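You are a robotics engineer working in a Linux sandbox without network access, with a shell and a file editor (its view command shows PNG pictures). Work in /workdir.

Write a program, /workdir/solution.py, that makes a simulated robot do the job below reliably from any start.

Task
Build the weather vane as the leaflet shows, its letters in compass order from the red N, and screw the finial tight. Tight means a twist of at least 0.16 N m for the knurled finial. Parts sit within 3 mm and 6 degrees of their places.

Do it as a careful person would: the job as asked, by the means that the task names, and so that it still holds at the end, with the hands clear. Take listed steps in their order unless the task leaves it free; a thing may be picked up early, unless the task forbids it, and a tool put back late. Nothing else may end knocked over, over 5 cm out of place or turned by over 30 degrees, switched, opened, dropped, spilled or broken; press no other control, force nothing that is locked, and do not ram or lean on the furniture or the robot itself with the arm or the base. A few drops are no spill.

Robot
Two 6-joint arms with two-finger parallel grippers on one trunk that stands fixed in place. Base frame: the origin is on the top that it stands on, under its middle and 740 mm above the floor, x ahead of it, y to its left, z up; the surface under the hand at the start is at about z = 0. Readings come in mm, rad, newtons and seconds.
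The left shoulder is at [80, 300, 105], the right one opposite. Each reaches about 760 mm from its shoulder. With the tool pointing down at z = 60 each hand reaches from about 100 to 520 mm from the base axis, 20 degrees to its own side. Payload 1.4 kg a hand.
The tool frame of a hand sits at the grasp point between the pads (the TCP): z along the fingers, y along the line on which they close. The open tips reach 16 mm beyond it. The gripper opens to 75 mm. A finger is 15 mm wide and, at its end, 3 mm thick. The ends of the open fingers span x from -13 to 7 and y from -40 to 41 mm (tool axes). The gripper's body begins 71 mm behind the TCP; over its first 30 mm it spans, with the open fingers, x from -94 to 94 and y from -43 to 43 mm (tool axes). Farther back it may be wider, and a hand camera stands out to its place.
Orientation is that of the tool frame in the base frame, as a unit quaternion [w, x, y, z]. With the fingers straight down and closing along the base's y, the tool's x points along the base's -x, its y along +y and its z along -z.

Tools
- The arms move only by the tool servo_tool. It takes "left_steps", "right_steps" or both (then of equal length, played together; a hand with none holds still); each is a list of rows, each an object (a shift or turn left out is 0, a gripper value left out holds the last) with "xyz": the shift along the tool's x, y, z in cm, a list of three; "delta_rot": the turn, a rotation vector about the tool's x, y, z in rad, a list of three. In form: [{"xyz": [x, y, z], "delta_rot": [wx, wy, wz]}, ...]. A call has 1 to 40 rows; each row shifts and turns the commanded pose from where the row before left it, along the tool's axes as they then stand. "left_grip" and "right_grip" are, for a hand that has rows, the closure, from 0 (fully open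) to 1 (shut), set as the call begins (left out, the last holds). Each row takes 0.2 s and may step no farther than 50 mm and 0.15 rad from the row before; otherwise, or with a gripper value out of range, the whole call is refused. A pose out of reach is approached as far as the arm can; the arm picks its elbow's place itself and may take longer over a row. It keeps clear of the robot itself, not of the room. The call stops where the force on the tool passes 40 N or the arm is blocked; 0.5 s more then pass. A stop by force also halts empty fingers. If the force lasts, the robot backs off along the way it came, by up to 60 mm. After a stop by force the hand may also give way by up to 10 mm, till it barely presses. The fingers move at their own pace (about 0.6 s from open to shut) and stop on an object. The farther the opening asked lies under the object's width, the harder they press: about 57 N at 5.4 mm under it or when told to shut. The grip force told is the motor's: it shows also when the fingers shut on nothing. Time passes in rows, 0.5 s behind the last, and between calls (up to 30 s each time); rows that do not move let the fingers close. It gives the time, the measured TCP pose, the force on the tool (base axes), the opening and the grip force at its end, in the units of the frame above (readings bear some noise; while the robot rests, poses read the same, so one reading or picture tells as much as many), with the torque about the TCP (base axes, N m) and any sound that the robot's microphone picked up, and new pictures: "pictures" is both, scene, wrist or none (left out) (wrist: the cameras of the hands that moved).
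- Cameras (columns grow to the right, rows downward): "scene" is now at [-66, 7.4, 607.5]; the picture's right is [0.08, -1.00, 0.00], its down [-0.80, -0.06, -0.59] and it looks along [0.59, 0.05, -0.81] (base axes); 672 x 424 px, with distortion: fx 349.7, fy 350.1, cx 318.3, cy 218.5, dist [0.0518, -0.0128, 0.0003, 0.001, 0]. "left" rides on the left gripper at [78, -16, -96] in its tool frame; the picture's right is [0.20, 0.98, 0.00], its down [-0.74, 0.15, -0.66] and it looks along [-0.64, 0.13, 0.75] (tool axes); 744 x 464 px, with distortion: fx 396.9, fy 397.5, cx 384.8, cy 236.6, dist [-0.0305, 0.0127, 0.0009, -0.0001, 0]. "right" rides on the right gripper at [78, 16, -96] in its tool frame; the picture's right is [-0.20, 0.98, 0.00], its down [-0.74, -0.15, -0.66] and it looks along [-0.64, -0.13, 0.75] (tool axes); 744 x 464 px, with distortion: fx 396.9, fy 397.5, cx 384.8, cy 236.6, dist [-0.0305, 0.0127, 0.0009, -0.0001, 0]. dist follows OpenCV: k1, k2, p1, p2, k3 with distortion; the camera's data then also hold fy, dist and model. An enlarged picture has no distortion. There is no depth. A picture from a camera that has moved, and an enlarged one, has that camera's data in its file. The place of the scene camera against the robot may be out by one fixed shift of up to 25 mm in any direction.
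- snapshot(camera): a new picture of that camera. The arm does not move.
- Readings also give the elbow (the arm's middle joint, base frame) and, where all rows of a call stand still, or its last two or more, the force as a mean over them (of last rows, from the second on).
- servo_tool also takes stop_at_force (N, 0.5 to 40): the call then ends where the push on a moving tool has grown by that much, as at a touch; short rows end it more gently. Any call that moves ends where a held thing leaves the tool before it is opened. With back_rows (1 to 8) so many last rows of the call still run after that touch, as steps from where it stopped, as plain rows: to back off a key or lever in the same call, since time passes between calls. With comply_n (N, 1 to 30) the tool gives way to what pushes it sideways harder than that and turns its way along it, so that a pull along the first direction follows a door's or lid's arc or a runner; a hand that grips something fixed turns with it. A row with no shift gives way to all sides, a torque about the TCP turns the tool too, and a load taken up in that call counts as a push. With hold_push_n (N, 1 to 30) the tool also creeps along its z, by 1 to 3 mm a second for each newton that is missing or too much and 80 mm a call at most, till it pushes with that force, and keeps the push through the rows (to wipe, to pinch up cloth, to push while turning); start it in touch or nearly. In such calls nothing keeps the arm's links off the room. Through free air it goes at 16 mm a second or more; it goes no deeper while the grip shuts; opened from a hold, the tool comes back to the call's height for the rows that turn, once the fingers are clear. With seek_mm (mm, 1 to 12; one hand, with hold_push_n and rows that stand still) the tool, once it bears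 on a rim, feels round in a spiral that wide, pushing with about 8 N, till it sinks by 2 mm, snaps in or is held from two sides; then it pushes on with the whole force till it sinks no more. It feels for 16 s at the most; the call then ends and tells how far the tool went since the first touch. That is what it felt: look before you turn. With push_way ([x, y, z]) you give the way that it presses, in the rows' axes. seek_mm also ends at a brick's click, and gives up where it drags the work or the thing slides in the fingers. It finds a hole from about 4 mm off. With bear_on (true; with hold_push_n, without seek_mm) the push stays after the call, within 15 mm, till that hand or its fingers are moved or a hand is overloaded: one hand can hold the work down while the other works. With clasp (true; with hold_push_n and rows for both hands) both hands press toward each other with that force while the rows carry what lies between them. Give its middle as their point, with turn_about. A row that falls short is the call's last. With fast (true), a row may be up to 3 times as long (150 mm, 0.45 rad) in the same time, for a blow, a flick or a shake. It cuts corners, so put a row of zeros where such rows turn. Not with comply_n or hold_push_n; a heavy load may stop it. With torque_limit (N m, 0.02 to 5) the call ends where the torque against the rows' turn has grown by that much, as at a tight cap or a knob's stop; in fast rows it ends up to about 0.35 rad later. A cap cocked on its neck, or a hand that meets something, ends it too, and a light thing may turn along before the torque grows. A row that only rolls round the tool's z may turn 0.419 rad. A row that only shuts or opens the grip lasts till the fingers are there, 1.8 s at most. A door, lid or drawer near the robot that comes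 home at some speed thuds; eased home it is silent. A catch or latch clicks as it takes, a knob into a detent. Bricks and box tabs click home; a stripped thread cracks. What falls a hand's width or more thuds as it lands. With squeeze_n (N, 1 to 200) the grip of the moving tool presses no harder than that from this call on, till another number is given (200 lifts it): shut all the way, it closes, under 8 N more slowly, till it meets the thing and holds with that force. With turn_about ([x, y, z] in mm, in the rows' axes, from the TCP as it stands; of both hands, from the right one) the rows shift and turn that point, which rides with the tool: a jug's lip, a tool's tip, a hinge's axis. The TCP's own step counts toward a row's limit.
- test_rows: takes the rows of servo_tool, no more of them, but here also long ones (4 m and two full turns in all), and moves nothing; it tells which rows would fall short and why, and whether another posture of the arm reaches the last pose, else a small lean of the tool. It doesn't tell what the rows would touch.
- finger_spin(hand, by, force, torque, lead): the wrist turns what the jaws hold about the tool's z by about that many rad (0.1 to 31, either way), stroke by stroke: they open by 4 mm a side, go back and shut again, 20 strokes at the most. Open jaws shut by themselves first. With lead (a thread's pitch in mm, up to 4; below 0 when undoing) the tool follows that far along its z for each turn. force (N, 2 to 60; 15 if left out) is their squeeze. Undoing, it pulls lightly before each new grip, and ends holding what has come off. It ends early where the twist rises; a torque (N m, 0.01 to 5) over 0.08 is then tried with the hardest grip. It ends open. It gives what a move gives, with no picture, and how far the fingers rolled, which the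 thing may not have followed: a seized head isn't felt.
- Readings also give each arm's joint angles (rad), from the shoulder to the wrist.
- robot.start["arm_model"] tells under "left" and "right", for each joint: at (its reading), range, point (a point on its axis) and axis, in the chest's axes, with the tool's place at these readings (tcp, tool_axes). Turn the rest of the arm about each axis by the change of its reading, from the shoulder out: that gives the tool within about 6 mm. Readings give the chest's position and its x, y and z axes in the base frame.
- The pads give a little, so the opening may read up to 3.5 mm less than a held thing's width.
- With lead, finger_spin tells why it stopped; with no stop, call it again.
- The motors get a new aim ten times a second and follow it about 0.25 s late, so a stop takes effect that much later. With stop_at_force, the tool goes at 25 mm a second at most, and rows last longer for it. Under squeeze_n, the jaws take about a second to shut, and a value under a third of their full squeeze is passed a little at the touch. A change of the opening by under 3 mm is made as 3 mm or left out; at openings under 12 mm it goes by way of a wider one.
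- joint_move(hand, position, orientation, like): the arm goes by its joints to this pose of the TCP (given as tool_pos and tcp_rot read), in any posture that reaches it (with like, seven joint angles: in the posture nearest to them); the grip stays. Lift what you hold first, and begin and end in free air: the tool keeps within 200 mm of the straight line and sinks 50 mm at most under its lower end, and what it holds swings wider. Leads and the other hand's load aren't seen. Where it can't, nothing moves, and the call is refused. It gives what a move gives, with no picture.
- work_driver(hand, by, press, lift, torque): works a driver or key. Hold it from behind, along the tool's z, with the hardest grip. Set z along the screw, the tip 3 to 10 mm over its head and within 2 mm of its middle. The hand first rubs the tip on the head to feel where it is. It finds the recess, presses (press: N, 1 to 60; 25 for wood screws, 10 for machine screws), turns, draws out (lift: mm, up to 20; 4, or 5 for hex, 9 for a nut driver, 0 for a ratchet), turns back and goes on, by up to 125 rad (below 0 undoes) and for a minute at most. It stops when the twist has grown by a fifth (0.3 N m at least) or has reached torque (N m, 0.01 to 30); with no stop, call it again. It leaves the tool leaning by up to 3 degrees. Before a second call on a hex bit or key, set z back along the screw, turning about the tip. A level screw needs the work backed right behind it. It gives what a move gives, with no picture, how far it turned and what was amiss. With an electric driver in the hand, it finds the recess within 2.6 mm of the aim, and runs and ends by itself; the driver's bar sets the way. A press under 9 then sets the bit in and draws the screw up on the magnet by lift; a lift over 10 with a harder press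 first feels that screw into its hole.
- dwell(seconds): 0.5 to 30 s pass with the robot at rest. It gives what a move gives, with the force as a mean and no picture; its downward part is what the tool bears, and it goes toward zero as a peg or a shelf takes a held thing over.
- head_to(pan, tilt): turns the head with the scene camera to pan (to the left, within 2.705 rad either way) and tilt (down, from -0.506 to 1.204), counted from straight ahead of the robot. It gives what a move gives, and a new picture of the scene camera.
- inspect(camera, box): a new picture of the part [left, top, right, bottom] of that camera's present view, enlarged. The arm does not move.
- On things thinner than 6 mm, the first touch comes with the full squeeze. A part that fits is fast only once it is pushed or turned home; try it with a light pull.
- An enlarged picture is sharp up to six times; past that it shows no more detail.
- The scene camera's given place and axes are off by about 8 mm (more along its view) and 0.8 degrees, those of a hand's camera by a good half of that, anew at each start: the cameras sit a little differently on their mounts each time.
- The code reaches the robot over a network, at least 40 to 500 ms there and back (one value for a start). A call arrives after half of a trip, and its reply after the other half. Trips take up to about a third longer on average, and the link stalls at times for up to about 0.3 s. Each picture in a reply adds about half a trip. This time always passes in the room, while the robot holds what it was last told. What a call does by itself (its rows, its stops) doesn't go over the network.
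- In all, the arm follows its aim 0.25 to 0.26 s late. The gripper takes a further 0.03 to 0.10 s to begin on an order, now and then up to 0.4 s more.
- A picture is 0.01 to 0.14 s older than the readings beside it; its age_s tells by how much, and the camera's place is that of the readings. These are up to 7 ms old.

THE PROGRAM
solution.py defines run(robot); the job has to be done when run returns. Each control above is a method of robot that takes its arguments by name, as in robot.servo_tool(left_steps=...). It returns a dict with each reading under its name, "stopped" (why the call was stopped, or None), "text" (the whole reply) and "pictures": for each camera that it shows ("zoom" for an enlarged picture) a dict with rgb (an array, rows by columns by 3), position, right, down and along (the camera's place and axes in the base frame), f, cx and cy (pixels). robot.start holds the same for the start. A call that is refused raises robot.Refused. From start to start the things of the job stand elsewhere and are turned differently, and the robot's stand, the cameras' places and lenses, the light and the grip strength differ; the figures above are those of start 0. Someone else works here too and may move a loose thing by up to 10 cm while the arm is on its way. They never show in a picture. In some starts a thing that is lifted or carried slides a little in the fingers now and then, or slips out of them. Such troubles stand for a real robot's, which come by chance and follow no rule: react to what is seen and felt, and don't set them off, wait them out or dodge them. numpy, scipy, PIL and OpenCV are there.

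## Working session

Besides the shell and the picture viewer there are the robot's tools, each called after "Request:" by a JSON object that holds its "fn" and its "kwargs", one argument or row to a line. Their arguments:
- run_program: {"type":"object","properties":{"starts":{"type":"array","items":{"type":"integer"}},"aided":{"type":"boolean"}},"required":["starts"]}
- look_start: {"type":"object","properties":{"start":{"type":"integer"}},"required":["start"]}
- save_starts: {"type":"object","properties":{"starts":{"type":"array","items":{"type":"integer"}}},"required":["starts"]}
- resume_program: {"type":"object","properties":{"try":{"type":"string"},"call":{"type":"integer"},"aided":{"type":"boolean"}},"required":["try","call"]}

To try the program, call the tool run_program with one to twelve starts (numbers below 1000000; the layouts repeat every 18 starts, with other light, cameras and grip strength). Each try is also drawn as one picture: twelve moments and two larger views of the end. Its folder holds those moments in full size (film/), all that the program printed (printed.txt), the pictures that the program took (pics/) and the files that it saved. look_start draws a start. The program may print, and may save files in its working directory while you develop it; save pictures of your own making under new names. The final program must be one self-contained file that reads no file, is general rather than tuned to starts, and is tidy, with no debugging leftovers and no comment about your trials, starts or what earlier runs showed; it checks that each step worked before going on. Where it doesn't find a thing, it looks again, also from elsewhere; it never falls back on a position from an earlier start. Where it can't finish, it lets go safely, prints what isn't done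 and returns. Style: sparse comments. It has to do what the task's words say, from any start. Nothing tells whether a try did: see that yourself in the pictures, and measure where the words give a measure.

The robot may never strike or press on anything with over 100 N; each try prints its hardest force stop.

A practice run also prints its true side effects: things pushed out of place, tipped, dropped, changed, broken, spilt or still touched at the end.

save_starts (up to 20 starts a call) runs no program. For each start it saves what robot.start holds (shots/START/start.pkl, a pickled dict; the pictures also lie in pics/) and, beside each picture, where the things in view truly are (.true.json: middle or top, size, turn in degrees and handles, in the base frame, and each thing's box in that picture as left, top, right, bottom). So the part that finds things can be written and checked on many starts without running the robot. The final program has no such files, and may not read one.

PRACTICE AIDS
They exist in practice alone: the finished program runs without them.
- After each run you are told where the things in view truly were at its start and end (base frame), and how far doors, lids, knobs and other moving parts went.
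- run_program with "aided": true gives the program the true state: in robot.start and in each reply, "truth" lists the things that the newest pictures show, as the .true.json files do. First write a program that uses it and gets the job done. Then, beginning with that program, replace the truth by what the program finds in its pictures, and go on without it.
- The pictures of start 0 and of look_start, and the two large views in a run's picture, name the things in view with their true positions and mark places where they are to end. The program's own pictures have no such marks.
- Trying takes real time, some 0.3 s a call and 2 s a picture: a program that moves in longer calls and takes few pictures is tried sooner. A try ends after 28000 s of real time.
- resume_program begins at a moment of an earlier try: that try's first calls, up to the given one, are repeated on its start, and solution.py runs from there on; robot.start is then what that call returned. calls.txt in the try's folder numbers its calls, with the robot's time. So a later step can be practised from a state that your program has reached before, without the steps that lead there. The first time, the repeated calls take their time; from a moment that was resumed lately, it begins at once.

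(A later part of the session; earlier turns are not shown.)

```bash
cd /workdir; cat src/i_plan.py; sed -n 1,172p src/a_kin.py
```

```text
# ---------------------------------------------------------------- choosing grasps

PLAY, LEAD_PLAY, BRUSH, BACK, LIFT, HOVER, FIRST_STROKE = 5.5, 7.5, -1.2, 36.0, 40.0, 25.0, 75 * DEG
TABLE = Frame(pose())


class Grasps:
    """Tool poses on a part, from families (pinched point, closing axes, width, depth in the fingers, step, cost)."""

    def __init__(self, kind, families, symmetries=(np.eye(4),)):
        poses, widths, costs = [], [], []
        P = kind.solid.P[::len(kind.solid.P) // 350 + 1]
        for point, axes, width, depth, step, cost in families:
            frames = np.array([np.c_[np.cross(y, z), y, z] for y in axes for z in [unit(np.cross(y, EX + 1e-6 * EZ))]])
            R = (frames[:, None, None] @ ry(np.arange(0, 360, step) * DEG)[:, None] @ rz(vec(0, PI))).reshape(-1, 3, 3)
            T = pose(point - R @ vec(-2, 0, depth), R)
            local = apply(inv(T), P)
            gaps = [hand_gaps(local, width + 2.4)[0] + 2] + [g for back in (0, 12, 25) for g in hand_gaps(local + (0, 0, back), width + 2 * PLAY)]
            T = T[np.min(gaps, (0, 2)) > 2]
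            poses.append(T)
            widths += [width] * len(T)
            costs += [cost] * len(T)
        self.T, self.width, self.cost, self.symmetries = np.concatenate(poses), np.array(widths), np.array(costs), np.array(symmetries)


def turns(n):
    return pose(R=rz(np.arange(n) * 2 * PI / n))


GRASPS = {}


def grasps_of(kind):
    if kind not in GRASPS:
        round_rod = [rx(a) @ EY for a in np.arange(0, 180, 10) * DEG]
        if kind in (LONG_SLEEVE, BRASS_SLEEVE):
            h = kind.solid.points[:, 2].max()
            grasps = Grasps(kind, [((0, 0, h - 6), [EY], 18, 9, 3, 0), ((0, 0, h - 16), [EY], 18, 9, 6, 1)],
                            [*turns(24), *(turns(24) @ pose((0, 0, h), rx(PI)))])
        elif kind in (HUB3, HUB4):
            families = [((23, 0, 14), [EY], 14.6, 10, 3, 0)] + [((0, 0, 14), [EY], 57.2, 10, 5, 1)] * (kind is HUB4)
            grasps = Grasps(kind, families, turns(round(2 * PI / kind.period)))
        elif kind is FINIAL:
            grasps = Grasps(kind, [((0, 0, 11.5), [EY], 28, 9, 5, 0)], turns(24))
        elif kind is FISH:
            grasps = Grasps(kind, [((0, 0, 15), [EY], 20, 9, 5, 0)] + [((x, 0, 13), round_rod, 6, 10, 15, x / 10) for x in (26, 45, 64)])
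        else:
            places = (16, 21.5, 27) if kind is CUP else (20, 30, 39)
            families = [((x, 0, 7), round_rod, 6, depth, 15, cost) for x in places for depth, cost in ((10.5, 0), (12.8, 1.5))]
            families += [((0, 0, 9), [EY], 12.5, 11, 10, 0), ((0, 0, -11), [EX, EY], 8, 12.5, 15, 5)]
            families += [((56.8, 0.5, 7), [ry(a * DEG) @ EZ for a in (-40, -20, 0, 20, 40)], 41.6, 12.5, 10, 7)] * (kind is CUP)
            grasps = Grasps(kind, families)
            grasps.cost = grasps.cost + 3 * abs(grasps.T[:, 2, 1]) * (kind is not CUP)
        GRASPS[kind] = grasps
    return GRASPS[kind]


def reach_cost(arm, poses, least=0.05):
    """For each candidate (last axis of a stack of poses), what it costs to come near the joints' limits."""
    Q = ik(arm.hand, np.asarray(poses))
    margin = arm.margin(Q).min(0)
    return np.where(margin > least, 60 * np.maximum(0, 0.35 - margin) ** 2 + 10 * (margin < 0.09) + arm.shyness(np.asarray(poses)).max(0), np.inf)


def room_cost(arm, poses, opening, obstacles):
    """For each candidate, what it costs to come near other things."""
    gap = np.full(len(opening), FAR)
    for T in poses:
        live = gap > BRUSH
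        gap[live] = np.minimum(gap[live], obstacles.of_arm(arm.hand, ik(arm.hand, T[live]), opening[live]))
    return np.where(gap > BRUSH, 12 * np.exp(-gap / 3.5) + 2 * np.exp(-gap / 15) + 10 * (gap < 0.5), np.inf)


def sight_cost(arm, poses, opening, mouths, eye):
    """For each site and grasp, what it costs that the hand hides the site from an eye."""
    P = mouths[:, None] + unit(eye - mouths)[:, None] * np.arange(12, 230, 18)[:, None]
    local = (P[:, None] - poses[..., None, :3, 3]) @ poses[..., :3, :3]
    return 2.0 * np.clip(1 - np.min(hand_gaps(local, opening[:, None], SIDE[arm.hand]), (0, 3)) / 10, 0, 1)


def cheapest(bound, rest):
    """Index and cost of the best candidate, given a cheap share of the cost and a function for the rest."""
    order, best = np.argsort(bound, axis=None), (None, np.inf)
    for k in range(0, np.isfinite(bound).sum(), 60):
        chunk = order[k:k + 60]
        if bound.flat[chunk[0]] + 0.2 + k / 250 >= best[1]:
            break
        cost = bound.flat[chunk] + rest(*np.unravel_index(chunk, bound.shape))
        if cost.min() < best[1]:
            best = np.unravel_index(chunk[cost.argmin()], bound.shape), cost.min()
    return best


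class Site:
    """Where a part goes: its seat on a host, how far above that it begins to engage, and how it gets there."""

    def __init__(self, host, seat, entry, way):
        self.host, self.seat, self.entry, self.way = host, seat, entry, way

    def goal(self, height=0.0):
        return self.host.world() @ shifted(self.seat, height * EZ)

    def mouth(self):
        return self.goal(self.entry * (self.way != 'peg'))[:3, 3]


class Plan:
    def __init__(self, cost=np.inf, **details):
        self.cost, self.turn = cost, 0.0
        self.__dict__.update(details)


def cheaper(plans):
    return min(plans, key=lambda plan: plan.cost, default=Plan())


def pick_options(bench, part, without=(), extra=()):
    """For each arm, the grasps that can take a part from where it is, with their costs and best symmetries."""
    grasps, options = grasps_of(part.kind), []
    tool = (part.world() @ grasps.symmetries)[:, None] @ grasps.T
    for arm in bench.rig.arms.values():
        cost = np.where(tool[..., 2, 2] < 0.2, grasps.cost, np.inf)
        live = np.isfinite(cost)
        cost[live] += reach_cost(arm, [tool[live], backed(tool[live], BACK), shifted(tool[live], LIFT * EZ)])
        live = np.isfinite(cost)
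        poses = [tool[live], backed(tool[live], BACK / 2), backed(tool[live], BACK), shifted(tool[live], LIFT * EZ)]
        opening = np.broadcast_to(grasps.width, cost.shape)[live] + 2 * PLAY
        cost[live] += room_cost(arm, poses, opening, bench.obstacles(arm, [part, *without], True, extra))
        live = np.isfinite(cost.min(0))
        if live.any():
            options.append((arm, grasps.T[live], grasps.width[live], cost.min(0)[live], grasps.symmetries[cost.argmin(0)[live]]))
    return options


def pick_cost(options):
    return min([costs.min() for _, _, _, costs, _ in options], default=np.inf)


def release_heights(arm, tool, opening, site, obstacles):
    """How far above its seat each grasp has to let go of a part that slides down the mast, and what the way costs."""
    heights, costs = np.full(len(tool), np.inf), np.full(len(tool), np.inf)
    live = np.ones(len(tool), bool)
    worst = np.zeros(len(tool))
    for height in [site.entry + HOVER, *np.linspace(site.entry - 12, 0, int(site.entry / 14) + 1)]:
        T = shifted(tool[live], height * EZ)
        poses = [T, backed(T, BACK)] if height < site.entry else [T]
        worst[live] = np.maximum(worst[live], room_cost(arm, poses, opening[live], obstacles) + reach_cost(arm, poses))
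        cost = worst + 0.04 * height + 0.0008 * height ** 2 + (np.inf if height > site.entry else 0)
        heights, costs = np.where(cost < costs, height, heights), np.minimum(cost, costs)
        live &= np.isfinite(worst)
    return heights, costs


def plan_transfer(bench, part, options, sites, without=()):
    """The best of some ways to hold a part, at the best of some sites."""
    site, goals, plans = sites[0], np.array([s.goal() for s in sites]), []
    for arm, grasps, widths, costs, symmetries in options:
        obstacles = bench.obstacles(arm, [part, *without], alone=True)
        tool = goals[:, None] @ grasps
        poses = [shifted(tool, (site.entry + HOVER) * EZ)]
        if site.way == 'screw':
            poses += [(goals @ pose(site.entry * EZ, rz(-a)))[:, None] @ grasps for a in np.linspace(0, FIRST_STROKE, 4)]
        elif site.way != 'slide':
            poses += [tool, backed(tool, BACK / 2), backed(tool, BACK)]
        bound = costs + reach_cost(arm, poses)
        if site.way != 'lay':
            bound += sight_cost(arm, shifted(tool, site.entry * EZ), widths, np.array([s.mouth() for s in sites]), bench.rig.scene.world()[:3, 3])
        heights = np.zeros(bound.shape)

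        def rest(s, g):
            if site.way != 'slide':
                return room_cost(arm, [T[s, g] for T in poses], widths[g] + 2 * PLAY, obstacles)
            heights[s, g], cost = release_heights(arm, tool[s, g], widths[g] + 2 * PLAY, site, obstacles)
            return cost

        best, cost = cheapest(bound, rest)
        if best:
            s, g = best
            plans.append(Plan(cost, arm=arm, part=part, symmetry=symmetries[g], grasp=grasps[g], width=widths[g], site=sites[s], height=heights[s, g]))
    return cheaper(plans)


def plan_with_turn(bench, part, options, sites):
    """Transfers into a socket for which its hub has first to be turned."""
    hub, turns_tried = sites[0].host, np.arange(-12, 12) * PI / 12
    start, plans = hub.T, []
    for turn in turns_tried:
        hub.T = start @ pose(R=rz(turn))
        plans.append(plan_transfer(bench, part, options, sites))
    hub.T = start
    costs = np.array([plan.cost for plan in plans])
    for plan, turn, *near in zip(plans, turns_tried, np.roll(costs, 1), np.roll(costs, -1)):
        plan.cost, plan.turn = np.mean(np.minimum(near + [plan.cost], plan.cost + 12)) + 2 + 1.2 * abs(turn), turn
    return plans


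def plan_sweep(bench, hub, turn):
    """A loose hold on something that stands out from a hub, with which a hand can lead it round by turn."""
    riders, plans = bench.on(hub), []
    swings = hub.world() @ pose(R=rz(np.linspace(0, turn, int(abs(turn) / 0.3) + 2))) @ inv(hub.world())
    for arm in bench.rig.arms.values():
        fixed = bench.obstacles(arm, riders + [hub], alone=True)
        for part in riders + [hub]:
            grasps, moving = grasps_of(part.kind), bench.obstacles(arm, [part], alone=True)
            G = (grasps.symmetries[:, None] @ grasps.T).reshape(-1, 4, 4)
            widths = np.tile(grasps.width, len(grasps.symmetries))
            tool = part.world() @ G
            lever = np.linalg.norm((tool[:, :3, 3] - hub.world()[:3, 3])[:, :2], axis=1)
            first = [tool, backed(tool, BACK / 2), backed(tool, BACK)]
            later = [S @ tool for S in swings[1:]] + [swings[-1] @ first[-1]]
            bound = np.where((abs(tool[:, 2, 1]) < 0.5) & (tool[:, 2, 2] < 0) & (widths < 15), 120 / (lever + 1) + 4 * abs(tool[:, 2, 1]), np.inf)
            live = np.isfinite(bound)
            bound[live] += reach_cost(arm, [T[live] for T in first + later])
            best, cost = cheapest(bound, lambda g: room_cost(arm, [T[g] for T in first], widths[g] + 2 * LEAD_PLAY, moving)
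                                  + room_cost(arm, [T[g] for T in later], widths[g] + 2 * LEAD_PLAY, fixed))
            if best:
                plans.append(Plan(cost, arm=arm, part=part, symmetry=np.eye(4), grasp=G[best], width=widths[best], turn=turn))
    return cheaper(plans)


def plan_put_down(bench, part, options, onward, seed, tilt=0.0):
    """The best way to lay a part on a free spot of the table, counting what the function onward says the next step costs."""
    rng, kind, plans = np.random.default_rng(seed), part.kind, []
    spots = rng.uniform((170, -380, 0), (480, 380, 0), (400, 3))
    poses = np.array([resting(kind, rz(a) @ rx(tilt) @ rz(b) @ kind.rests[rng.integers(len(kind.rests))], spot)
                      for spot, (a, b) in zip(spots, rng.uniform(0, 2 * PI, (400, 2)))])
    room = bench.obstacles(bench.rig.arms['left'], [part]).of_load(kind.balls, poses)
    poses = poses[(room > 28) & (np.linalg.norm(spots - bench.foot.T[:3, 3], axis=1) > 120 + kind.solid.radius / 2)]
    state = part.T, part.parent
    for T in poses[:90] if options else []:
        plan = plan_transfer(bench, part, options, [Site(TABLE, T, 10.0, 'lay')])
        if plan.cost < cheaper(plans).cost:
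            part.T, part.parent = T, None
            plan.cost += onward()
            part.T, part.parent = state
            plans += [plan] * int(np.isfinite(plan.cost))
        if len(plans) > 7:
            break
    return cheaper(plans)


def plan_strokes(bench, finial):
    """The arm, grasp and range of angles that turn the finial farthest at a time, clear of the fish however it swings."""
    grasps, step, plans = grasps_of(FINIAL), 6 * DEG, []
    tool = (bench.foot.world() @ pose((0, 0, SEATS[-1] + 2)) @ turns(60))[:, None] @ grasps.T
    for arm in bench.rig.arms.values():
        obstacles = bench.obstacles(arm, [finial], alone=True, extra=bench.swept([FISH, CUP]))
        cost = np.where(tool[..., 2, 2] < 0, reach_cost(arm, [tool, shifted(tool, 10 * EZ)]), np.inf)
        live = cost < 2.5
        cost[live] += room_cost(arm, [tool[live]], np.full(live.sum(), 28 + 2 * PLAY), obstacles) / 2
        cost[~live] = np.inf
        for count in range(6, 31):
            worst = np.max([np.roll(cost, -k, 0) for k in range(count + 1)], 0)
            k, g = np.unravel_index(worst.argmin(), worst.shape)
            plans.append(Plan(worst[k, g] + 12 / (count * step), arm=arm, part=finial, symmetry=np.eye(4), grasp=grasps.T[g],
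                              width=grasps.width[g], height=0.0, start=(k + count) * step, turn=count * step))
    return cheaper(plans)
"""Builds the weather vane: sleeves, hubs, letters, cups and fish go onto the mast, then the finial is screwed tight."""
import itertools
import math
from collections import Counter

import numpy as np
import cv2
from scipy import ndimage
from scipy.spatial import ConvexHull, cKDTree
from scipy.spatial.transform import Rotation as Rot

EX, EY, EZ = np.eye(3)
PI, DEG = math.pi, math.pi / 180
SIDE = {'left': 1.0, 'right': -1.0}
OTHER = {'left': 'right', 'right': 'left'}


# ---------------------------------------------------------------- geometry (poses are 4x4, singly or in stacks)

def vec(*a):
    return np.array(a, float)


def norm(v):
    return float(np.linalg.norm(v))


def unit(v):
    v = np.asarray(v, float)
    return v / (np.linalg.norm(v, axis=-1, keepdims=True) + 1e-12)


def wrap(a, period=2 * PI):
    return (a + period / 2) % period - period / 2


def rot(v):
    return cv2.Rodrigues(np.asarray(v, float).reshape(3, 1))[0]


def rotvec(R):
    return Rot.from_matrix(R).as_rotvec()


def spin(axis, a):
    R, i, j = np.zeros(np.shape(a) + (3, 3)), (axis + 1) % 3, (axis + 2) % 3
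    R[..., axis, axis] = 1
    R[..., i, i] = R[..., j, j] = np.cos(a)
    R[..., j, i] = np.sin(a)
    R[..., i, j] = -R[..., j, i]
    return R


def rx(a):
    return spin(0, a)


def ry(a):
    return spin(1, a)


def rz(a):
    return spin(2, a)


def pose(p=(0, 0, 0), R=np.eye(3)):
    T = np.zeros(np.broadcast_shapes(np.shape(p)[:-1], np.shape(R)[:-2]) + (4, 4))
    T[..., :3, :3], T[..., :3, 3], T[..., 3, 3] = R, p, 1
    return T


def inv(T):
    R = np.swapaxes(T[..., :3, :3], -1, -2)
    return pose(-(R @ T[..., :3, 3:])[..., 0], R)


def apply(T, P):
    if T.ndim == 2:
        return np.asarray(P, float) @ T[:3, :3].T + T[:3, 3]
    return np.asarray(P, float) @ np.swapaxes(T[:, :3, :3], 1, 2) + T[:, None, :3, 3]


def shifted(T, d):
    return pose(T[..., :3, 3] + d, T[..., :3, :3])


def backed(T, distance):
    return T @ pose((0, 0, -distance))


def turning(R, about):
    return pose(about - R @ about, R)


def tool_rot(azimuth, lean=0.0, roll=0.0):
    """Fingers down, swung out by lean toward azimuth, then rolled about their own axis."""
    return rz(azimuth) @ ry(PI - lean) @ rz(roll)


def heading(v):
    return np.arctan2(v[..., 1], v[..., 0])


def between(A, B, n):
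    """n + 1 poses on the straight way from A to B."""
    t = np.linspace(0, 1, n + 1)[:, None]
    R = A[:3, :3] @ Rot.from_rotvec(t * rotvec(A[:3, :3].T @ B[:3, :3])).as_matrix()
    return pose(A[:3, 3] + t * (B[:3, 3] - A[:3, 3]), R)


def apart(A, B):
    return norm(A[:3, 3] - B[:3, 3]), norm(rotvec(A[:3, :3].T @ B[:3, :3]))


def offset(A, B):
    """The shift and the turn that lead from A to B."""
    return np.concatenate([(B - A)[..., :3, 3], rotvec(B[..., :3, :3] @ np.swapaxes(A[..., :3, :3], -1, -2))], -1)


def grid(*axes):
    return [a.ravel() for a in np.meshgrid(*axes, indexing='ij')]


# ---------------------------------------------------------------- arm kinematics

BASE = {hand: vec(60, 300 * s, 0) for hand, s in SIDE.items()}
SHOULDER_R, SHOULDER_Z = 20.0, 104.9
UPPER, FORE, FORE_BEND, WRIST = 264.05, 252.25, 0.2400, 73.9
TCP_IN_WRIST = vec(44.0, 0.0, 166.35)
Q_LOW = vec(-2.583, -1.536, FORE_BEND + 0.2, -1.536, -1.536, -2.059)
Q_HIGH = vec(2.583, 2.059, 3.054, 1.536, 1.536, 2.059)


def arm_points(hand, q):
    """Shoulder, elbow, wrist pitch joint, the wrist's pose before its yaw and roll, and the tool's pose."""
    q0, q1, q2, q3, q4, q5 = np.moveaxis(q, -1, 0)
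    A = rz(q0)
    s = BASE[hand] + A @ vec(SHOULDER_R, 0, SHOULDER_Z)
    e = s + (A @ ry(q1))[..., 2] * UPPER
    w = e + (A @ ry(q1 + q2 - FORE_BEND))[..., 2] * FORE
    H = A @ ry(q1 + q2 + q3)
    c = w + H[..., 2] * WRIST
    R = H @ rx(q4) @ rz(q5)
    return s, e, w, pose(c, H), pose(c + R @ TCP_IN_WRIST, R)


def fk(hand, q):
    return arm_points(hand, q)[4]


def ik(hand, T):
    """Joint angles; a pose out of reach gets an elbow angle beyond its range."""
    R = T[..., :3, :3]
    c = T[..., :3, 3] - R @ TCP_IN_WRIST - BASE[hand]
    q0 = heading(c)
    M = rz(-q0) @ R
    pitch = wrap(np.arctan2(M[..., 0, 2], M[..., 2, 2]) - 2.6) + 2.6
    r = np.hypot(c[..., 0], c[..., 1]) - SHOULDER_R - WRIST * np.sin(pitch)
    z = c[..., 2] - SHOULDER_Z - WRIST * np.cos(pitch)
    b = np.arccos(np.clip((r * r + z * z - UPPER ** 2 - FORE ** 2) / (2 * UPPER * FORE), -1, 1))
    q1 = np.arctan2(r, z) - np.arctan2(FORE * np.sin(b), UPPER + FORE * np.cos(b))
    q2 = b + FORE_BEND
    q4 = -np.arcsin(np.clip(M[..., 1, 2], -1, 1))
    return np.stack([q0, q1, q2, pitch - q1 - q2, q4, np.arctan2(M[..., 1, 0], M[..., 1, 1])], -1)


def joint_margin(q):
    """Angle to the nearest joint limit; near the wrist's lock and the base's axis it counts for less."""
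    margin = np.minimum(q - Q_LOW, Q_HIGH - q).min(-1)
    pitch = q[..., 1:4].sum(-1)
    out = SHOULDER_R + UPPER * np.sin(q[..., 1]) + FORE * np.sin(q[..., 1] + q[..., 2] - FORE_BEND) + WRIST * np.sin(pitch)
    return np.minimum(np.minimum(margin, 1.3 - abs(q[..., 4])), (out - 40) / 300)
```

```bash
cd /workdir; d=$(ls -d runs/033_start51); grep -n "CHECKPOINT" $d/log.txt | head -8; awk '/CHECKPOINT 54$/,/CHECKPOINT 1[0-9][0-9]/' $d/log.txt | cut -c1-260 | head -70; cat dev/vis.py; cat dev/rg.sh; cat dev/sh.py
```

```text
9:154s c43 i6 CHECKPOINT 43
12:168s c45 i8 CHECKPOINT 45
15:178s c47 i10 CHECKPOINT 47
19:195s c50 i13 CHECKPOINT 50
22:203s c52 i15 CHECKPOINT 52
25:210s c54 i17 CHECKPOINT 54
213:395s c223 i142 CHECKPOINT 223
218:416s c232 i145 CHECKPOINT 232
210s c54 i17 CHECKPOINT 54
211s c54 i17 PLAN long sleeve right slide 7.85 18 0 0
211s c54 i17 post left 14 1.99
213s c56 i17 locate left 0.66 1 1 [5.9 6.66]
214s c58 i18 measure ((foot (0.79/243 0.60/234))) ([0.84 -4.1 -1.12 0.33] [0.01 0.16 0 0])
215s c58 i19 measure ((foot (0.79/243 0.53/229))) ([1.69 1.8 -0.14 2.58] [0.01 0.16 0 0])
218s c60 i20 locate right 0.59 14 11 [5.38 1.46]
220s c62 i21 measure ((long s (0.96/88 0.84/154))) ([-0.17 0.01 0.05 0.03] [0.06 -0.3 -0.54 0.31])
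222s c65 i22 measure ((long s (0.00/0 0.94/152))) ([0.29 0.51 -0.19 0.11] [-0.29 -0.51 0.02 2.64])
224s c68 i23 measure ((long s (0.00/0 0.94/154))) ([-0.13 -0.06 -0.36 0.1] [0.13 0.06 0.03 0.83])
225s c71 i24 measure ((long s (1.00/6 0.94/154))) ([0.03 0.49 -0.15 0.07] [-0.18 0.56 -0 0.27])
225s c71 i25 pick miss [0.21 -0.34 -0.49]
226s c73 i25 width 17.2 [1.06 -0.68 0.37]
228s c76 i25 measure ((long s (0.00/0 0.92/113))) ([0 0 0 0] [0.37 -0.06 0.7 1.81])
228s c76 i26 DELIVER slide 3.54 0
228s c76 i26 post left 16 0.96
231s c78 i26 locate right 0 0 0 [0 0]
233s c80 i27 plant (0.84) 671.5 [-0.1 -0.03]
234s c83 i27 measure ((long s (0.95/89 0.91/111 0.34/121)) (foot (0.74/144 0.63/58 0.40/124))) ([4.57 4.84 -0.81 3.45] [-0.3 -0.29 -0.47 0.36] [0.28 0.13 0 0] [-0.09 -0.3 0.16 1.27])
234s c83 i28 measure ((long s (0.96/80 0.95/102 0.58/121)) (foot (0.71/152 0.42/65 0.52/120))) ([9.74 4.79 -4.59 8.28] [7.24 -22.4 0.39 1.38] [-0.25 0.21 -0 0] [-0.06 -0.27 0.17 1.35])
235s c83 i29 measure ((long s (0.97/80 0.96/102 0.61/120)) (foot (0.72/152 0.43/64 0.60/128))) ([8.86 4.92 -4.46 8.33] [7.35 -23.9 -0.66 2.19] [-0.26 0.22 -0 0] [-0.13 -0.29 0.27 1.74])
235s c83 i30 measure ((long s (0.96/83 0.89/103 0.34/118)) (foot (0.70/152 0.40/65 0.54/124))) ([12.3 4.56 -4.63 7.41] [0.89 -3.05 -1.07 1.51] [-0.07 0.17 0 0] [-0.91 -0.13 2.33 4.14])
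235s c83 i31 measure ((long s (0.96/81 0.92/100 0.31/118)) (foot (0.70/151 0.45/64 0.54/93))) ([7.83 4.84 -3.54 7.41] [1.67 -1.33 1.17 2.01] [-0.2 0.19 -0 0] [1.46 -0.42 -2.21 3.28])
235s c83 i32 measure ((long s (0.96/80 0.83/100 0.62/121)) (foot (0.72/152 0.41/65 0.49/120))) ([9.95 4 -4.71 5.78] [8.18 -24.1 -0.15 1.25] [-0.22 0.21 -0 0] [-0.11 1.08 0.26 1.42])
236s c83 i33 measure ((long s (0.98/81 0.95/102 0.56/120)) (foot (0.68/145 0.43/64 0.52/120))) ([9.34 5.16 -4.6 9.41] [6.26 -22.4 -0.15 1.52] [-0.31 0.23 -0 0] [0.16 -1.84 -0.04 2.54])
236s c83 i34 measure ((long s (0.96/80 0.91/100 0.49/120)) (foot (0.69/147 0.41/62 0.53/120))) ([9.5 5.05 -4.75 9] [6.95 -20 -0.19 1.36] [-0.24 0.2 -0 0] [0.71 -2.88 -0.77 3.84])
236s c83 i35 measure ((long s (0.98/80 0.53/113 0.64/122)) (foot (0.71/152 0.42/65 0.51/124))) ([10.5 2.8 -4.83 4.01] [7.17 -24.8 -0.26 1.64] [-0.27 0.26 -0 0] [0.11 0.77 -0.12 1.27])
236s c83 i36 off [-12.8 -0.03 -2.53] [0.57 0.84 -7.65]
240s c87 i36 measure ((long s (0.95/89 0.94/113 0.38/121)) (foot (0.71/137 0.41/61 0.70/103))) ([-2.01 1.94 -0.04 1.24] [0.05 -0.14 -0.17 0.75] [0.06 0.23 -0 0] [-0.19 0.05 0.21 1.35])
240s c87 i37 measure ((long s (0.49/91 0.91/121 0.45/121)) (foot (0.68/137 0.68/61 0.60/103))) ([-4.59 1 3.02 9.61] [-0.05 -0.62 -0.07 0.43] [-0.06 0.12 -0 0] [-0.44 -0.06 0.34 3.72])
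240s c87 i38 measure ((long s (0.70/81 0.92/106 0.50/118)) (foot (0.67/147 0.27/61 0.67/113))) ([14.7 -0.63 -7.08 2.99] [0.01 -1.49 -1.09 0.89] [-0.15 0.21 -0 0] [-0.4 0.07 0.38 2.62])
240s c87 i39 off [1.51 1.21 4.39] [1.07 0.31 0.71]
244s c91 i39 measure ((long s (0.66/90 0.93/113 0.36/121)) (foot (0.70/143 0.09/59 0.60/101))) ([-2.05 -1.63 2.39 0.19] [-0.11 -0.06 0.27 0.38] [0.06 -0.18 -0 0] [-0.11 -0.03 0.17 1.21])
244s c91 i40 measure ((long s (0.64/90 0.89/117 0.47/121)) (foot (0.72/141 0.82/61 0.59/103))) ([-3.96 -2.95 4.01 10.9] [-0.06 -0.63 -0.03 0.75] [0.23 -0.24 0 0] [-0.57 -0.25 0.6 3.05])
244s c91 i41 measure ((long s (0.83/83 0.89/106 0.40/118)) (foot (0.69/147 0.23/61 0.63/117))) ([15.7 -3.01 -7.26 4.82] [-0 -1.27 -1.17 1.12] [-0.24 -0.07 -0 0] [-0.01 0.14 -0.1 3.02])
244s c91 i42 off [5.68 -3.1 8.4] [-1.76 0.88 9.81]
248s c95 i42 measure ((long s (0.90/89 0.86/115 0.39/119)) (foot (0.78/139 0.77/64 0.64/97))) ([-1.63 1.2 1.07 0.35] [0.29 0.06 0.59 0.4] [0.57 -0.05 0 0] [-0.3 -0.11 0.16 1.25])
248s c95 i43 measure ((long s (0.95/89 0.91/113 0.46/120)) (foot (0.79/139 0.41/62 0.54/105))) ([-6.35 2.28 3.61 2.58] [0.19 -0.56 -0.05 0.75] [0.2 0.01 0 0] [0.12 0.05 -0.16 1.64])
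249s c95 i44 measure ((long s (0.97/82 0.81/115 0.56/117)) (foot (0.76/147 0.16/61 0.66/109))) ([13.9 -0.61 -7.12 2.06] [0.42 -1.37 -0.64 0.65] [-0.25 0.07 -0 0] [0.42 0.16 -0.55 0.76])
249s c95 i45 off [5.31 -3.31 8.36] [0.68 0.25 -2.93]
252s c99 i45 measure ((long s (0.92/89 0.90/114 0.36/121)) (foot (0.78/136 0.56/59 0.49/103))) ([-2.54 0.73 0.81 1.38] [0.32 -0.12 -0.03 0.52] [0.23 0.06 0 0] [-0 0.12 0.1 1.15])
252s c99 i46 measure ((long s (0.92/89 0.92/115 0.40/121)) (foot (0.78/136 0.69/58 0.64/91))) ([-2.29 1.17 0.53 2.61] [0.27 0.37 1.75 1.35] [0.13 0.01 0 0] [0.11 0.19 -0.02 2.16])
253s c99 i47 measure ((long s (0.99/78 0.91/100 0.56/116)) (foot (0.73/151 0.20/65 0.65/117))) ([13.3 -1.48 -7.54 1.33] [0.63 -1.93 -1.34 1.26] [-0.23 0 -0 0] [0.32 0.17 -0.27 1.41])
253s c99 i48 off [1.05 -1.22 3.72] [1.35 -0.15 0.25]
256s c103 i48 measure ((long s (0.93/90 0.92/113 0.36/122)) (foot (0.71/141 0.50/60 0.46/101))) ([-0.98 0.77 0.89 0.39] [0.02 -0.07 0.21 0.2] [0.11 -0.01 0 0] [0.12 0.01 -0.05 0.78])
256s c103 i49 measure ((long s (0.93/91 0.90/113 0.36/121)) (foot (0.71/141 0.57/60 0.61/87))) ([0.22 0.43 0.31 0.07] [0.21 0.13 1.52 1.65] [0.21 -0.04 0 0] [0.19 0.04 -0.12 1.82])
257s c103 i50 measure ((long s (0.84/90 0.90/113 0.60/122)) (foot (0.71/139 0.46/59 0.60/87))) ([-4.22 1.76 2.35 1.75] [0.34 -0.64 1.85 1.4] [0.16 -0.03 0 0] [0.1 0.04 -0.01 1.18])
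257s c103 i51 off [4.25 -3.24 7.86] [0.85 -0.38 -2.19]
260s c107 i51 measure ((long s (0.66/90 0.90/114 0.42/121)) (foot (0.69/140 0.21/59 0.65/100))) ([-1.18 -0.14 0.08 0.35] [-0.03 0.29 0.18 0.13] [0.08 0.04 0 0] [0.15 0.01 -0.29 1.13])
260s c107 i52 measure ((long s (0.56/90 0.91/114 0.42/121)) (foot (0.69/140 0.24/59 0.60/102))) ([-1.24 0.42 -0.11 1.91] [0.03 -0.03 0.03 0.66] [0.01 0.03 0 0] [0.22 0.02 -0.33 1.34])
260s c107 i53 measure ((long s (0.72/88 0.87/115 0.25/119)) (foot (0.69/140 0.24/59 0.56/79))) ([-1.6 1.03 -0.1 2.5] [0.06 0.57 2.38 2.19] [0.14 0.03 0 0] [-0.23 0 0.02 2.89])
260s c107 i54 off [1 -0.09 5.8] [0.34 -0.14 0.97]
263s c111 i54 measure ((long s (0.50/90 0.92/113 0.49/124)) (foot (0.71/142 0.17/59 0.62/104))) ([-1.08 0.8 1.07 0.89] [-0.02 0.44 0.76 0.43] [0.17 -0.05 0 0] [0.29 0.07 -0.3 1.91])
263s c111 i55 measure ((long s (0.36/90 0.91/113 0.53/123)) (foot (0.70/141 0.35/62 0.62/104))) ([0.88 1.44 0.81 6.59] [-0.12 0.85 0.52 0.7] [0.23 -0.08 0 0] [-0.24 -0.08 0.34 1.3])
264s c111 i56 measure ((long s (0.12/87 0.85/111 0.60/126)) (foot (0.77/117 0.48/63 0.46/77))) ([-21.4 5.54 5.48 8.56] [-0.28 1.81 3.29 2.88] [0.13 -0.04 -0 0] [-0.2 -0.09 0.19 2.52])
264s c111 i57 off [1.34 0.06 5.41] [2.01 -1.76 4.32]
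268s c115 i57 measure ((long s (0.20/88 0.87/113 0.42/121)) (foot (0.71/140 0.53/61 0.59/113))) ([-1.43 -1.58 -0.34 0.57] [0.07 -0.24 -0.48 0.37] [0.08 0.09 0 0] [0.07 -0 -0.05 1.01])
268s c115 i58 measure ((long s (0.21/87 0.87/112 0.42/121)) (foot (0.72/140 0.55/60 0.61/115))) ([-1.69 -1.16 -0.34 1.01] [0.12 -0.35 -0.42 0.41] [0.03 0.09 0 0] [0.06 -0.01 -0.02 0.81])
268s c115 i59 measure ((long s (0.00/76 0.88/113 0.49/121)) (foot (0.74/127 0.41/62 0.39/88))) ([-18.9 -2.58 3.27 4.07] [-0.04 -0.09 2.37 1.98] [0.12 0.09 -0 0] [0.06 -0.01 -0.1 0.96])
268s c115 i60 off [5.52 4.19 4.76] [0.46 2.29 0.18]
270s c117 i60 locate right 0 0 0 [0 0]
271s c118 i61 locate left 0.74 1 1 [2.84 3.2]
272s c119 i62 plant (0.84) 671.5 [-0.85 -0.25]
273s c122 i62 measure ((long s (0.99/94 0.87/122 0.62/120)) (foot (0.61/105 0.00/0 0.70/95))) ([12.3 -5.01 -5.89 7.5] [-0.23 -1.66 -1.79 1.22] [-0.08 0.42 -0 0] [0.2 -0.13 -0.4 1.74])
274s c122 i63 measure ((long s (0.79/92 0.92/113 0.37/128)) (foot (0.61/105 0.00/0 0.55/68))) ([-8.44 -2.51 4.3 6.55] [-0.57 0.29 0.15 1.25] [0.1 0.4 -0 0] [0.58 -0.05 -0.8 1.91])
274s c122 i64 measure ((long s (0.99/95 0.91/113 0.63/122)) (foot (0.61/105 0.00/0 0.54/86))) ([13.9 -5.68 -7.1 7.35] [2.91 -7.04 0.43 2.13] [-0.06 0.42 -0 0] [0.29 -0.01 -0.35 0.89])
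275s c122 i65 measure ((long s (0.68/97 0.82/115 0.35/121)) (foot (0.60/105 0.00/0 0.51/72))) ([-4.37 -3.17 2.72 7.46] [-0.32 -3.91 0.92 3.18] [0.01 0.41 -0 0] [-0.53 0.18 1.07 4.22])
275s c122 i66 measure ((long s (1.00/92 0.75/113 0.64/128)) (foot (0.61/105 0.00/0 0.47/70))) ([14.2 -6.51 -8.67 7.55] [5.16 -9.8 1.42 3.01] [-0.09 0.42 -0 0] [1.3 -0.35 -0.62 3.09])
275s c122 i67 measure ((long s (0.99/91 0.78/119 0.63/118)) (foot (0.61/105 0.00/0 0.55/72))) ([12.5 -3.29 -7.21 3.89] [2.56 -8.37 1.45 7.03] [-0.07 0.42 -0 0] [-0.33 1.75 -0.15 6.19])
275s c122 i68 measure ((long s (1.00/92 0.73/117 0.63/118)) (foot (0.61/105 0.00/0 0.46/68))) ([13.6 -2.25 -7.56 2.16] [1.81 -8.6 1.81 6.39] [-0.07 0.42 -0 0] [0.16 -1.28 -1.31 5.28])
import os; os.environ["OMP_NUM_THREADS"]="1"; os.environ["OPENBLAS_NUM_THREADS"]="1"
import sys,pickle,glob,time,json,os
for f in sorted(glob.glob('/workdir/src/*.py')):
    if os.environ.get('UPTO','z')>=os.path.basename(f)[0]: exec(compile(open(f).read(),f,'exec'))
exec(open('/workdir/dev/xlib.py').read())
np.set_printoptions(linewidth=200,suppress=True,precision=2)
def draw(view,bodies,sc=1.0,gam=0.8,fit=None):
    im=cv2.resize((255*(view.rgb[:,:,::-1]/255.)**gam).astype(np.uint8),None,fx=sc,fy=sc,interpolation=cv2.INTER_CUBIC)
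    for b in bodies:
        o=Outline(view,b,bodies,3000); o.match(0.6)
        if not len(o.P): continue
        r=o.misses()[0]; good=(o.found>0)&(abs(r)<0.3+0.9*o.mm)
        for u,g in zip(o.u,good):
            cv2.circle(im,tuple(np.int32(((u+0.5)*sc-0.5)*8)),6,(0,200,0) if g else (255,0,255),-1,cv2.LINE_AA,3)
    return im
def mont(ims,cols,path='/tmp/m.png',sc=1.0):
    ims=[cv2.resize(i,None,fx=sc,fy=sc,interpolation=cv2.INTER_AREA) if sc!=1 else i for i in ims]
    h=max(i.shape[0] for i in ims);w=max(i.shape[1] for i in ims)
    W=np.zeros((h*((len(ims)+cols-1)//cols),w*cols,3),np.uint8)
    for j,i in enumerate(ims): W[(j//cols)*h:(j//cols)*h+i.shape[0],(j%cols)*w:(j%cols)*w+i.shape[1]]=i
    cv2.imwrite(path,W)
def ortho(C):
    C=C.copy(); U,_,V=np.linalg.svd(C[:3,:3]); C[:3,:3]=U@V; return C
def rectify(view,O,A,B,ra,rb,s=5,grid=10,gam=0.55):
    a=np.arange(ra[0],ra[1],1/s);b=np.arange(rb[1],rb[0],-1/s)
    P=O+a[None,:,None]*A+b[:,None,None]*B
    u=view.project(P).astype(np.float32)
    im=cv2.remap((255*(view.rgb[:,:,::-1]/255.)**gam).astype(np.uint8),u[...,0],u[...,1],cv2.INTER_CUBIC)
    ov=im.copy()
    for v in range(int(np.ceil(ra[0]/grid))*grid,int(ra[1]),grid):
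        x=int((v-ra[0])*s);cv2.line(ov,(x,0),(x,9999),(0,0,255) if v==0 else (255,200,0),1);cv2.putText(im,str(v),(x+1,10),0,0.35,(0,0,255));cv2.putText(ov,str(v),(x+1,10),0,0.35,(0,0,255))
    for v in range(int(np.ceil(rb[0]/grid))*grid,int(rb[1]),grid):
        y=int((rb[1]-v)*s);cv2.line(ov,(0,y),(9999,y),(0,0,255) if v==0 else (255,200,0),1);cv2.putText(im,str(v),(1,y-1),0,0.35,(0,0,255));cv2.putText(ov,str(v),(1,y-1),0,0.35,(0,0,255))
    return cv2.addWeighted(im,0.6,ov,0.4,0)
def zview(z,frame=None): return View(z['rgb'],z['f'],(z['cx'],z['cy']),frame or Frame(ortho(cam_of(z))))
def stitch0(tiles,frame,f=1000.0):
    lo=np.min([(-c)/ff for rgb,ff,c in tiles],0)*f; hi=np.max([(vec(*rgb.shape[1::-1])-1-c)/ff for rgb,ff,c in tiles],0)*f
    size=np.floor(hi-lo).astype(int); out=np.zeros((size[1],size[0],3),np.uint8)
    for rgb,ff,c in tiles:
        k=f/ff; M=np.array([[k,0,-c[0]*k-lo[0]],[0,k,-c[1]*k-lo[1]]])
        cv2.warpAffine(rgb,M,tuple(size),out,cv2.INTER_LINEAR,cv2.BORDER_TRANSPARENT)
    return View(out,f,-lo,frame)
def truth_of(k):
    T={}
    for src in [pickle.load(open(f'sv/{k}.pkl','rb'))['full']['truth'],pickle.load(open(f'survey/{k}.pkl','rb'))[2]['truth']]+[json.load(open(f))['things'] for f in glob.glob(f'shots/{k}/pics/*.true.json')]:
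        for t in src: T.setdefault((t['name'],round(t['centre'][0]/6),round(t['centre'][1]/6)),t)
    return list(T.values())
def tune(p,st,cost,n=8):
    p=np.array(p,float); st=np.array(st,float); best=cost(p)
    for it in range(n):
        for j in range(len(p)):
            for s in (1,-1):
                moved=False
                while st[j]:
                    q=p.copy(); q[j]+=s*st[j]; c=cost(q)
                    if c<best-1e-4: p,best,moved=q,c,True
                    else: break
                if moved: break
        best=cost(p); st*=0.75
    print(round(best,4),p,flush=True); return p
def miss_cost(F,cap=1.0):
    return np.mean([np.average(np.where(o.found>0,np.minimum(abs(o.misses()[0]),cap),cap),weights=o.weight) for o in F.outlines if len(o.P)])
#!/bin/bash
# rg.sh RUN from to [omit]: log lines by image index
awk -v a=$2 -v b=$3 '{n=substr($3,2)+0} n>=a && n<=b' /workdir/runs/$1*/log.txt | grep -v -E " (${4:-review|CHECKPOINT}) " | cut -d' ' -f2- | cut -c1-${W:-220}
import sys,cv2,glob,numpy as np
d=sys.argv[1]; ims=[]
for n in sys.argv[2:]:
    im=cv2.imread(glob.glob(f'/workdir/runs/{d}*/i{int(n):03d}_*.jpg')[0]); cv2.putText(im,n,(4,16),0,0.6,(0,0,255),2); ims.append(im)
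W=max(i.shape[1] for i in ims)
out=np.vstack([np.pad(i,((0,0),(0,W-i.shape[1]),(0,0))) for i in ims])
if W>1600: out=cv2.resize(out,None,fx=1600/W,fy=1600/W,interpolation=cv2.INTER_AREA)
cv2.imwrite('/tmp/m.png',out)
```

```bash
cd /workdir; cat src/d_hand.py; du -sh runs; df -h /workdir | tail -1
```

```text
# ---------------------------------------------------------------- the robot's own shape, and clearance

def make_finger(side):
    """From sections (z, x of the sloping edge, y of the inner face, y of the back), tip first."""
    def slab(*sections):
        return Piece([(x, side * y, z) for z, back, inner, outer in sections for x in (back, 6.7) for y in (inner, outer)])

    tip, knee, waist = (16, -5.4, 0, 2.9), (-9.6, -27.3, 0.6, 7.4), (-37, -51, 2.7, 18.6)
    heel = Piece([(x, side * y, z) for x, z in ((-51, -37), (-93, -51), (-93, -62), (-51, -62)) for y in (3, 19 if z > -40 else 27)])
    solid = Solid([slab(tip, knee), slab(knee, waist), slab(waist, (-52, -51, 3, 27), (-62, -51, 3, 27)), heel])
    solid.sharp[:], solid.exact = False, solid.P[:, 2] > -30
    return solid


def make_body(side):
    lens = pose((78, -16 * side, -96), np.c_[unit((0.2 * side, 0.98, 0)), unit((-0.74, 0.15 * side, -0.66)), unit((-0.64, 0.13 * side, 0.75))])
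    return Solid([box((-46, 0, -75.5), vec(104, 100, 27)), lathe([(30, -166), (30, -89)], 12, pose((-44, 0, 0))),
                  box((-82, 0, -100), vec(24, 34, 26)), box(apply(lens, (0, 0, -12)), vec(25, 25, 25), lens[:3, :3]),
                  Piece([(x, y + d, z + e) for x, y, z in ((-18, 0, -120), (80, -17 * side, -108)) for d in (-7, 7) for e in (-7, 7)])],
                 step=50)


class Field:
    """Distance from a solid, sampled on a grid."""

    def __init__(self, solid, cell, pad):
        self.low, self.cell = solid.points.min(0) - pad, cell
        self.shape = ((solid.points.max(0) + pad - self.low) / cell).astype(int)
        inside = np.zeros(self.shape, bool)
        for p in solid.pieces:
            a, b = (((x - self.low) / cell).astype(int) for x in (p.points.min(0), p.points.max(0) + 2 * cell))
            cells = np.stack(grid(*map(np.arange, a, b)), 1)
            inside[tuple(cells[p.depth(cells * cell + self.low) < 0.3 * cell].T)] = True
        self.values = ((ndimage.distance_transform_edt(~inside) - ndimage.distance_transform_edt(inside)) * cell).astype(np.float32)

    def at(self, x, y, z):
        i = [np.clip((v - low) / self.cell + 0.5, 0, n - 1).astype(int) for v, low, n in zip((x, y, z), self.low, self.shape)]
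        return self.values[tuple(i)]


FINGERS = {s: make_finger(s) for s in (1, -1)}
BODIES = {hand: make_body(s) for hand, s in SIDE.items()}
FINGER_FIELD, BODY_FIELD = Field(FINGERS[1], 1.0, 45), Field(BODIES['left'], 2.0, 50)
POLE = beads((0, 0, 0), (-50, 0, 620), 50)
FAR = 35.0
COLUMNS = np.vstack([beads(base + 20 * EZ, base + 110 * EZ, 52) for base in BASE.values()])


def hand_gaps(P, opening, side=1.0):
    """Distances of points, given in tool axes, from the fingers and from the hand's body."""
    x, y, z = P[..., 0], P[..., 1], P[..., 2]
    return FINGER_FIELD.at(x, abs(y) - opening / 2, z), BODY_FIELD.at(x, y * side, z)


def arm_balls(hand, Q):
    """Centres and radii of balls that cover the links (the first eleven) and the hand."""
    s, e, w, H, T = arm_points(hand, Q)
    t = np.linspace(0, 1, 5)[1:, None]
    wrist = apply(H, [(0, 0, 0), (-55, 0, 0), (0, 0, -40)])
    palm = apply(T, [(-44, 0, -125), (-20, 0, -65), (-70, 0, -70), (0, 0, -5), (85, -17 * SIDE[hand], -104), (35, 0, -112)])
    centres = np.concatenate([s[:, None] + (e - s)[:, None] * t, e[:, None] + (w - e)[:, None] * t, wrist, palm], 1)
    return centres, vec(52, 52, 52, 60, 58, 52, 48, 48, 40, 52, 42, 45, 66, 62, 45, 24, 30)


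class Obstacles:
    """Small balls on the table, big balls for the rest of the robot, and the wall."""

    def __init__(self, small, big, wall):
        self.small, self.big, self.wall = small, big, wall
        self.tree = cKDTree(small[:, :3])

    def nearest(self, P):
        d, i = self.tree.query(P, 3, distance_upper_bound=100)
        return (d - np.append(self.small[:, 3], 0)[i]).min(-1)

    def of_load(self, balls, poses):
        """Gap between a part at each pose and the other things."""
        return np.minimum(FAR, (self.nearest(apply(poses, balls[:, :3])) - balls[:, 3]).min(1))

    def of_arm(self, hand, Q, opening, load=None):
        """Gap around the arm at each posture; load holds the balls of a carried part, in tool axes."""
        if len(Q) > 150:
            openings = np.broadcast_to(opening, len(Q))
            return np.concatenate([self.of_arm(hand, Q[k:k + 150], openings[k:k + 150], load) for k in range(0, len(Q), 150)])
        if not len(Q):
            return np.zeros(0)
        T, opening = fk(hand, Q), np.broadcast_to(opening, len(Q))[:, None]
        centres, radii = arm_balls(hand, Q)
        links = centres[:, :11]
        gaps = [self.nearest(links) - radii[:11] - 5, links[..., 2] - radii[:11], self.wall - centres[..., 0] - radii,
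                ball_gaps(centres, radii, self.big), body_gaps(hand, Q, opening),
                apply(T, BODIES[hand].points)[..., 2] - 3]
        for s, finger in FINGERS.items():
            gaps.append(apply(T, finger.points)[..., 2] + s * opening / 2 * T[:, 2, 1:2] + 1 + np.minimum(finger.points[:, 2], 0) / 25)
        middle = apply(T, [(0, 0, -75)])[:, 0]
        near = self.small[((self.small[:, :3] > middle.min(0) - 160) & (self.small[:, :3] < middle.max(0) + 160)).all(1)]
        if len(near):
            fingers, body = hand_gaps(apply(inv(T), near[:, :3]), opening, SIDE[hand])
            gaps.append(np.minimum(fingers, body - 2.5) - near[:, 3])
        if load is not None:
            P = apply(T, load[:, :3])
            gaps += [self.nearest(P) - load[:, 3], P[..., 2] - load[:, 3], self.wall - P[..., 0],
                     ball_gaps(P, load[:, 3], np.vstack([self.big, COLUMNS]))]
        return np.minimum(FAR, np.min([g.min(1) for g in gaps], 0))


def ball_gaps(centres, radii, balls):
    return (np.linalg.norm(centres[:, :, None] - balls[:, :3], axis=3) - balls[:, 3]).min(2) - radii


def from_line(P, a, b):
    P, d = P - a[..., None, :], (b - a)[..., None, :]
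    return np.linalg.norm(P - d * np.clip((P * d).sum(-1) / (d * d).sum(-1), 0, 1)[..., None], axis=-1)


def body_gaps(hand, Q, opening):
    """How much nearer the robot would let a hand come to its own upper arm and to the bases."""
    shoulder, elbow, _, _, T = arm_points(hand, Q)
    gaps = np.full((len(Q), 1), FAR)
    near = np.min([np.linalg.norm(T[:, :2, 3] - base[:2], axis=1) for base in BASE.values()], 0) < 300
    if near.any():
        lens = BODIES[hand].pieces[3].points
        finger = vec((7, 3, 16), (-5, 3, 16), (7, 7, -10), (-27, 7, -10), (7, 18, -37), (-51, 18, -37), (-93, 27, -51))
        body = np.stack(grid((-98, -46, 6), (-50, 0, 50), (-62, -89)), 1)
        P = [apply(T[near], finger * (1, s, 1)) + s * (opening[near] / 2 * T[near, :3, 1])[:, None] for s in (1, -1)]
        P = np.concatenate(P + [apply(T[near], np.vstack([body, lens]))], 1)
        limit = np.r_[np.full(P.shape[1] - len(lens), 52), np.full(len(lens), 44)]
        lines = [from_line(P, shoulder[near], elbow[near]) - limit]
        for base in BASE.values():
            lines += [from_line(P, base, base + 100 * EZ) - limit - 16, from_line(P, base - 85 * EY, base + 85 * EY) - 52]
        gaps[near, 0] = np.min(lines, (0, 2))
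    return gaps


JOINT_LEVER = vec(500, 500, 400, 260, 220, 130)


def joint_line(a, b, step=14.0):
    return np.linspace(a, b, int(norm((b - a) * JOINT_LEVER) / step) + 2)


def find_path(hand, start, goal, obstacles, opening, load=None):
    """Postures from start to goal that keep well clear, leaving and entering narrow places straight; None if there are none."""
    def gaps(Q):
        return obstacles.of_arm(hand, Q, opening, load)

    def way_out(q):
        T, best = fk(hand, q), (gaps(q[None])[0] + 3, q)
        for back, up in ((45, 0), (30, 30), (0, 45), (80, 0), (55, 55), (0, 90)):
            Q = joint_line(q, ik(hand, shifted(backed(T, back), up * EZ)))
            gap = gaps(Q)
            if best[0] < 22 and joint_margin(Q[-1]) > 0.05 and gap.min() > gap[0] - 2 and gap[-1] > best[0]:
                best = gap[-1], Q[-1]
        return best[1]

    path = find_way(hand, way_out(start), way_out(goal), gaps) if norm(goal - start) > 0.25 else None
    return [start, *path, goal] if path else find_way(hand, start, goal, gaps)


def find_way(hand, start, goal, gaps):
    """Joins two postures, straight or by one or two waypoints."""
    ends = np.array([start, goal])
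    end_gaps, end_places = gaps(ends), fk(hand, ends)[:, :3, 3]

    def free(a, b, margin):
        Q = joint_line(a, b)
        away = np.linalg.norm(fk(hand, Q)[:, None, :3, 3] - end_places, axis=2)
        need = np.minimum(margin, (end_gaps - 3 + 0.1 * away).min(1))
        return all((gaps(Q[k::4]) >= need[k::4]).all() for k in (2, 0, 1, 3))

    rng = np.random.default_rng(0)
    for margin in (24, 14):
        if free(start, goal, margin):
            return [start, goal]
        t = rng.uniform(0, 1, (500, 1))
        via = start + t * (goal - start) + rng.normal(0, 1, (500, 6)) * rng.uniform(0.05, 0.6, (500, 1))
        via -= rng.uniform(0, 0.6, (500, 1)) * vec(0, 1, 0.3, -0.6, 0, 0)
        via = via[joint_margin(via) > 0.05]
        via = via[gaps(via) >= margin]
        via = via[np.argsort(sum(np.linalg.norm((via - q) * JOINT_LEVER, axis=1) for q in ends))]
        outward, inward = [], []
        for q in np.vstack([via[:40], via[40::4]]):
            first, last = free(start, q, margin), free(q, goal, margin)
            if first and last:
                return [start, q, goal]
            for a, b in ([(q, b) for b in inward[:5]] if first else [(a, q) for a in outward[:5]] if last else []):
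                if free(a, b, margin):
                    return [start, a, b, goal]
            outward += [q] * first
            inward += [q] * last
    return None
11G	runs
/dev/vda        252G   14G   69G  17% /
```

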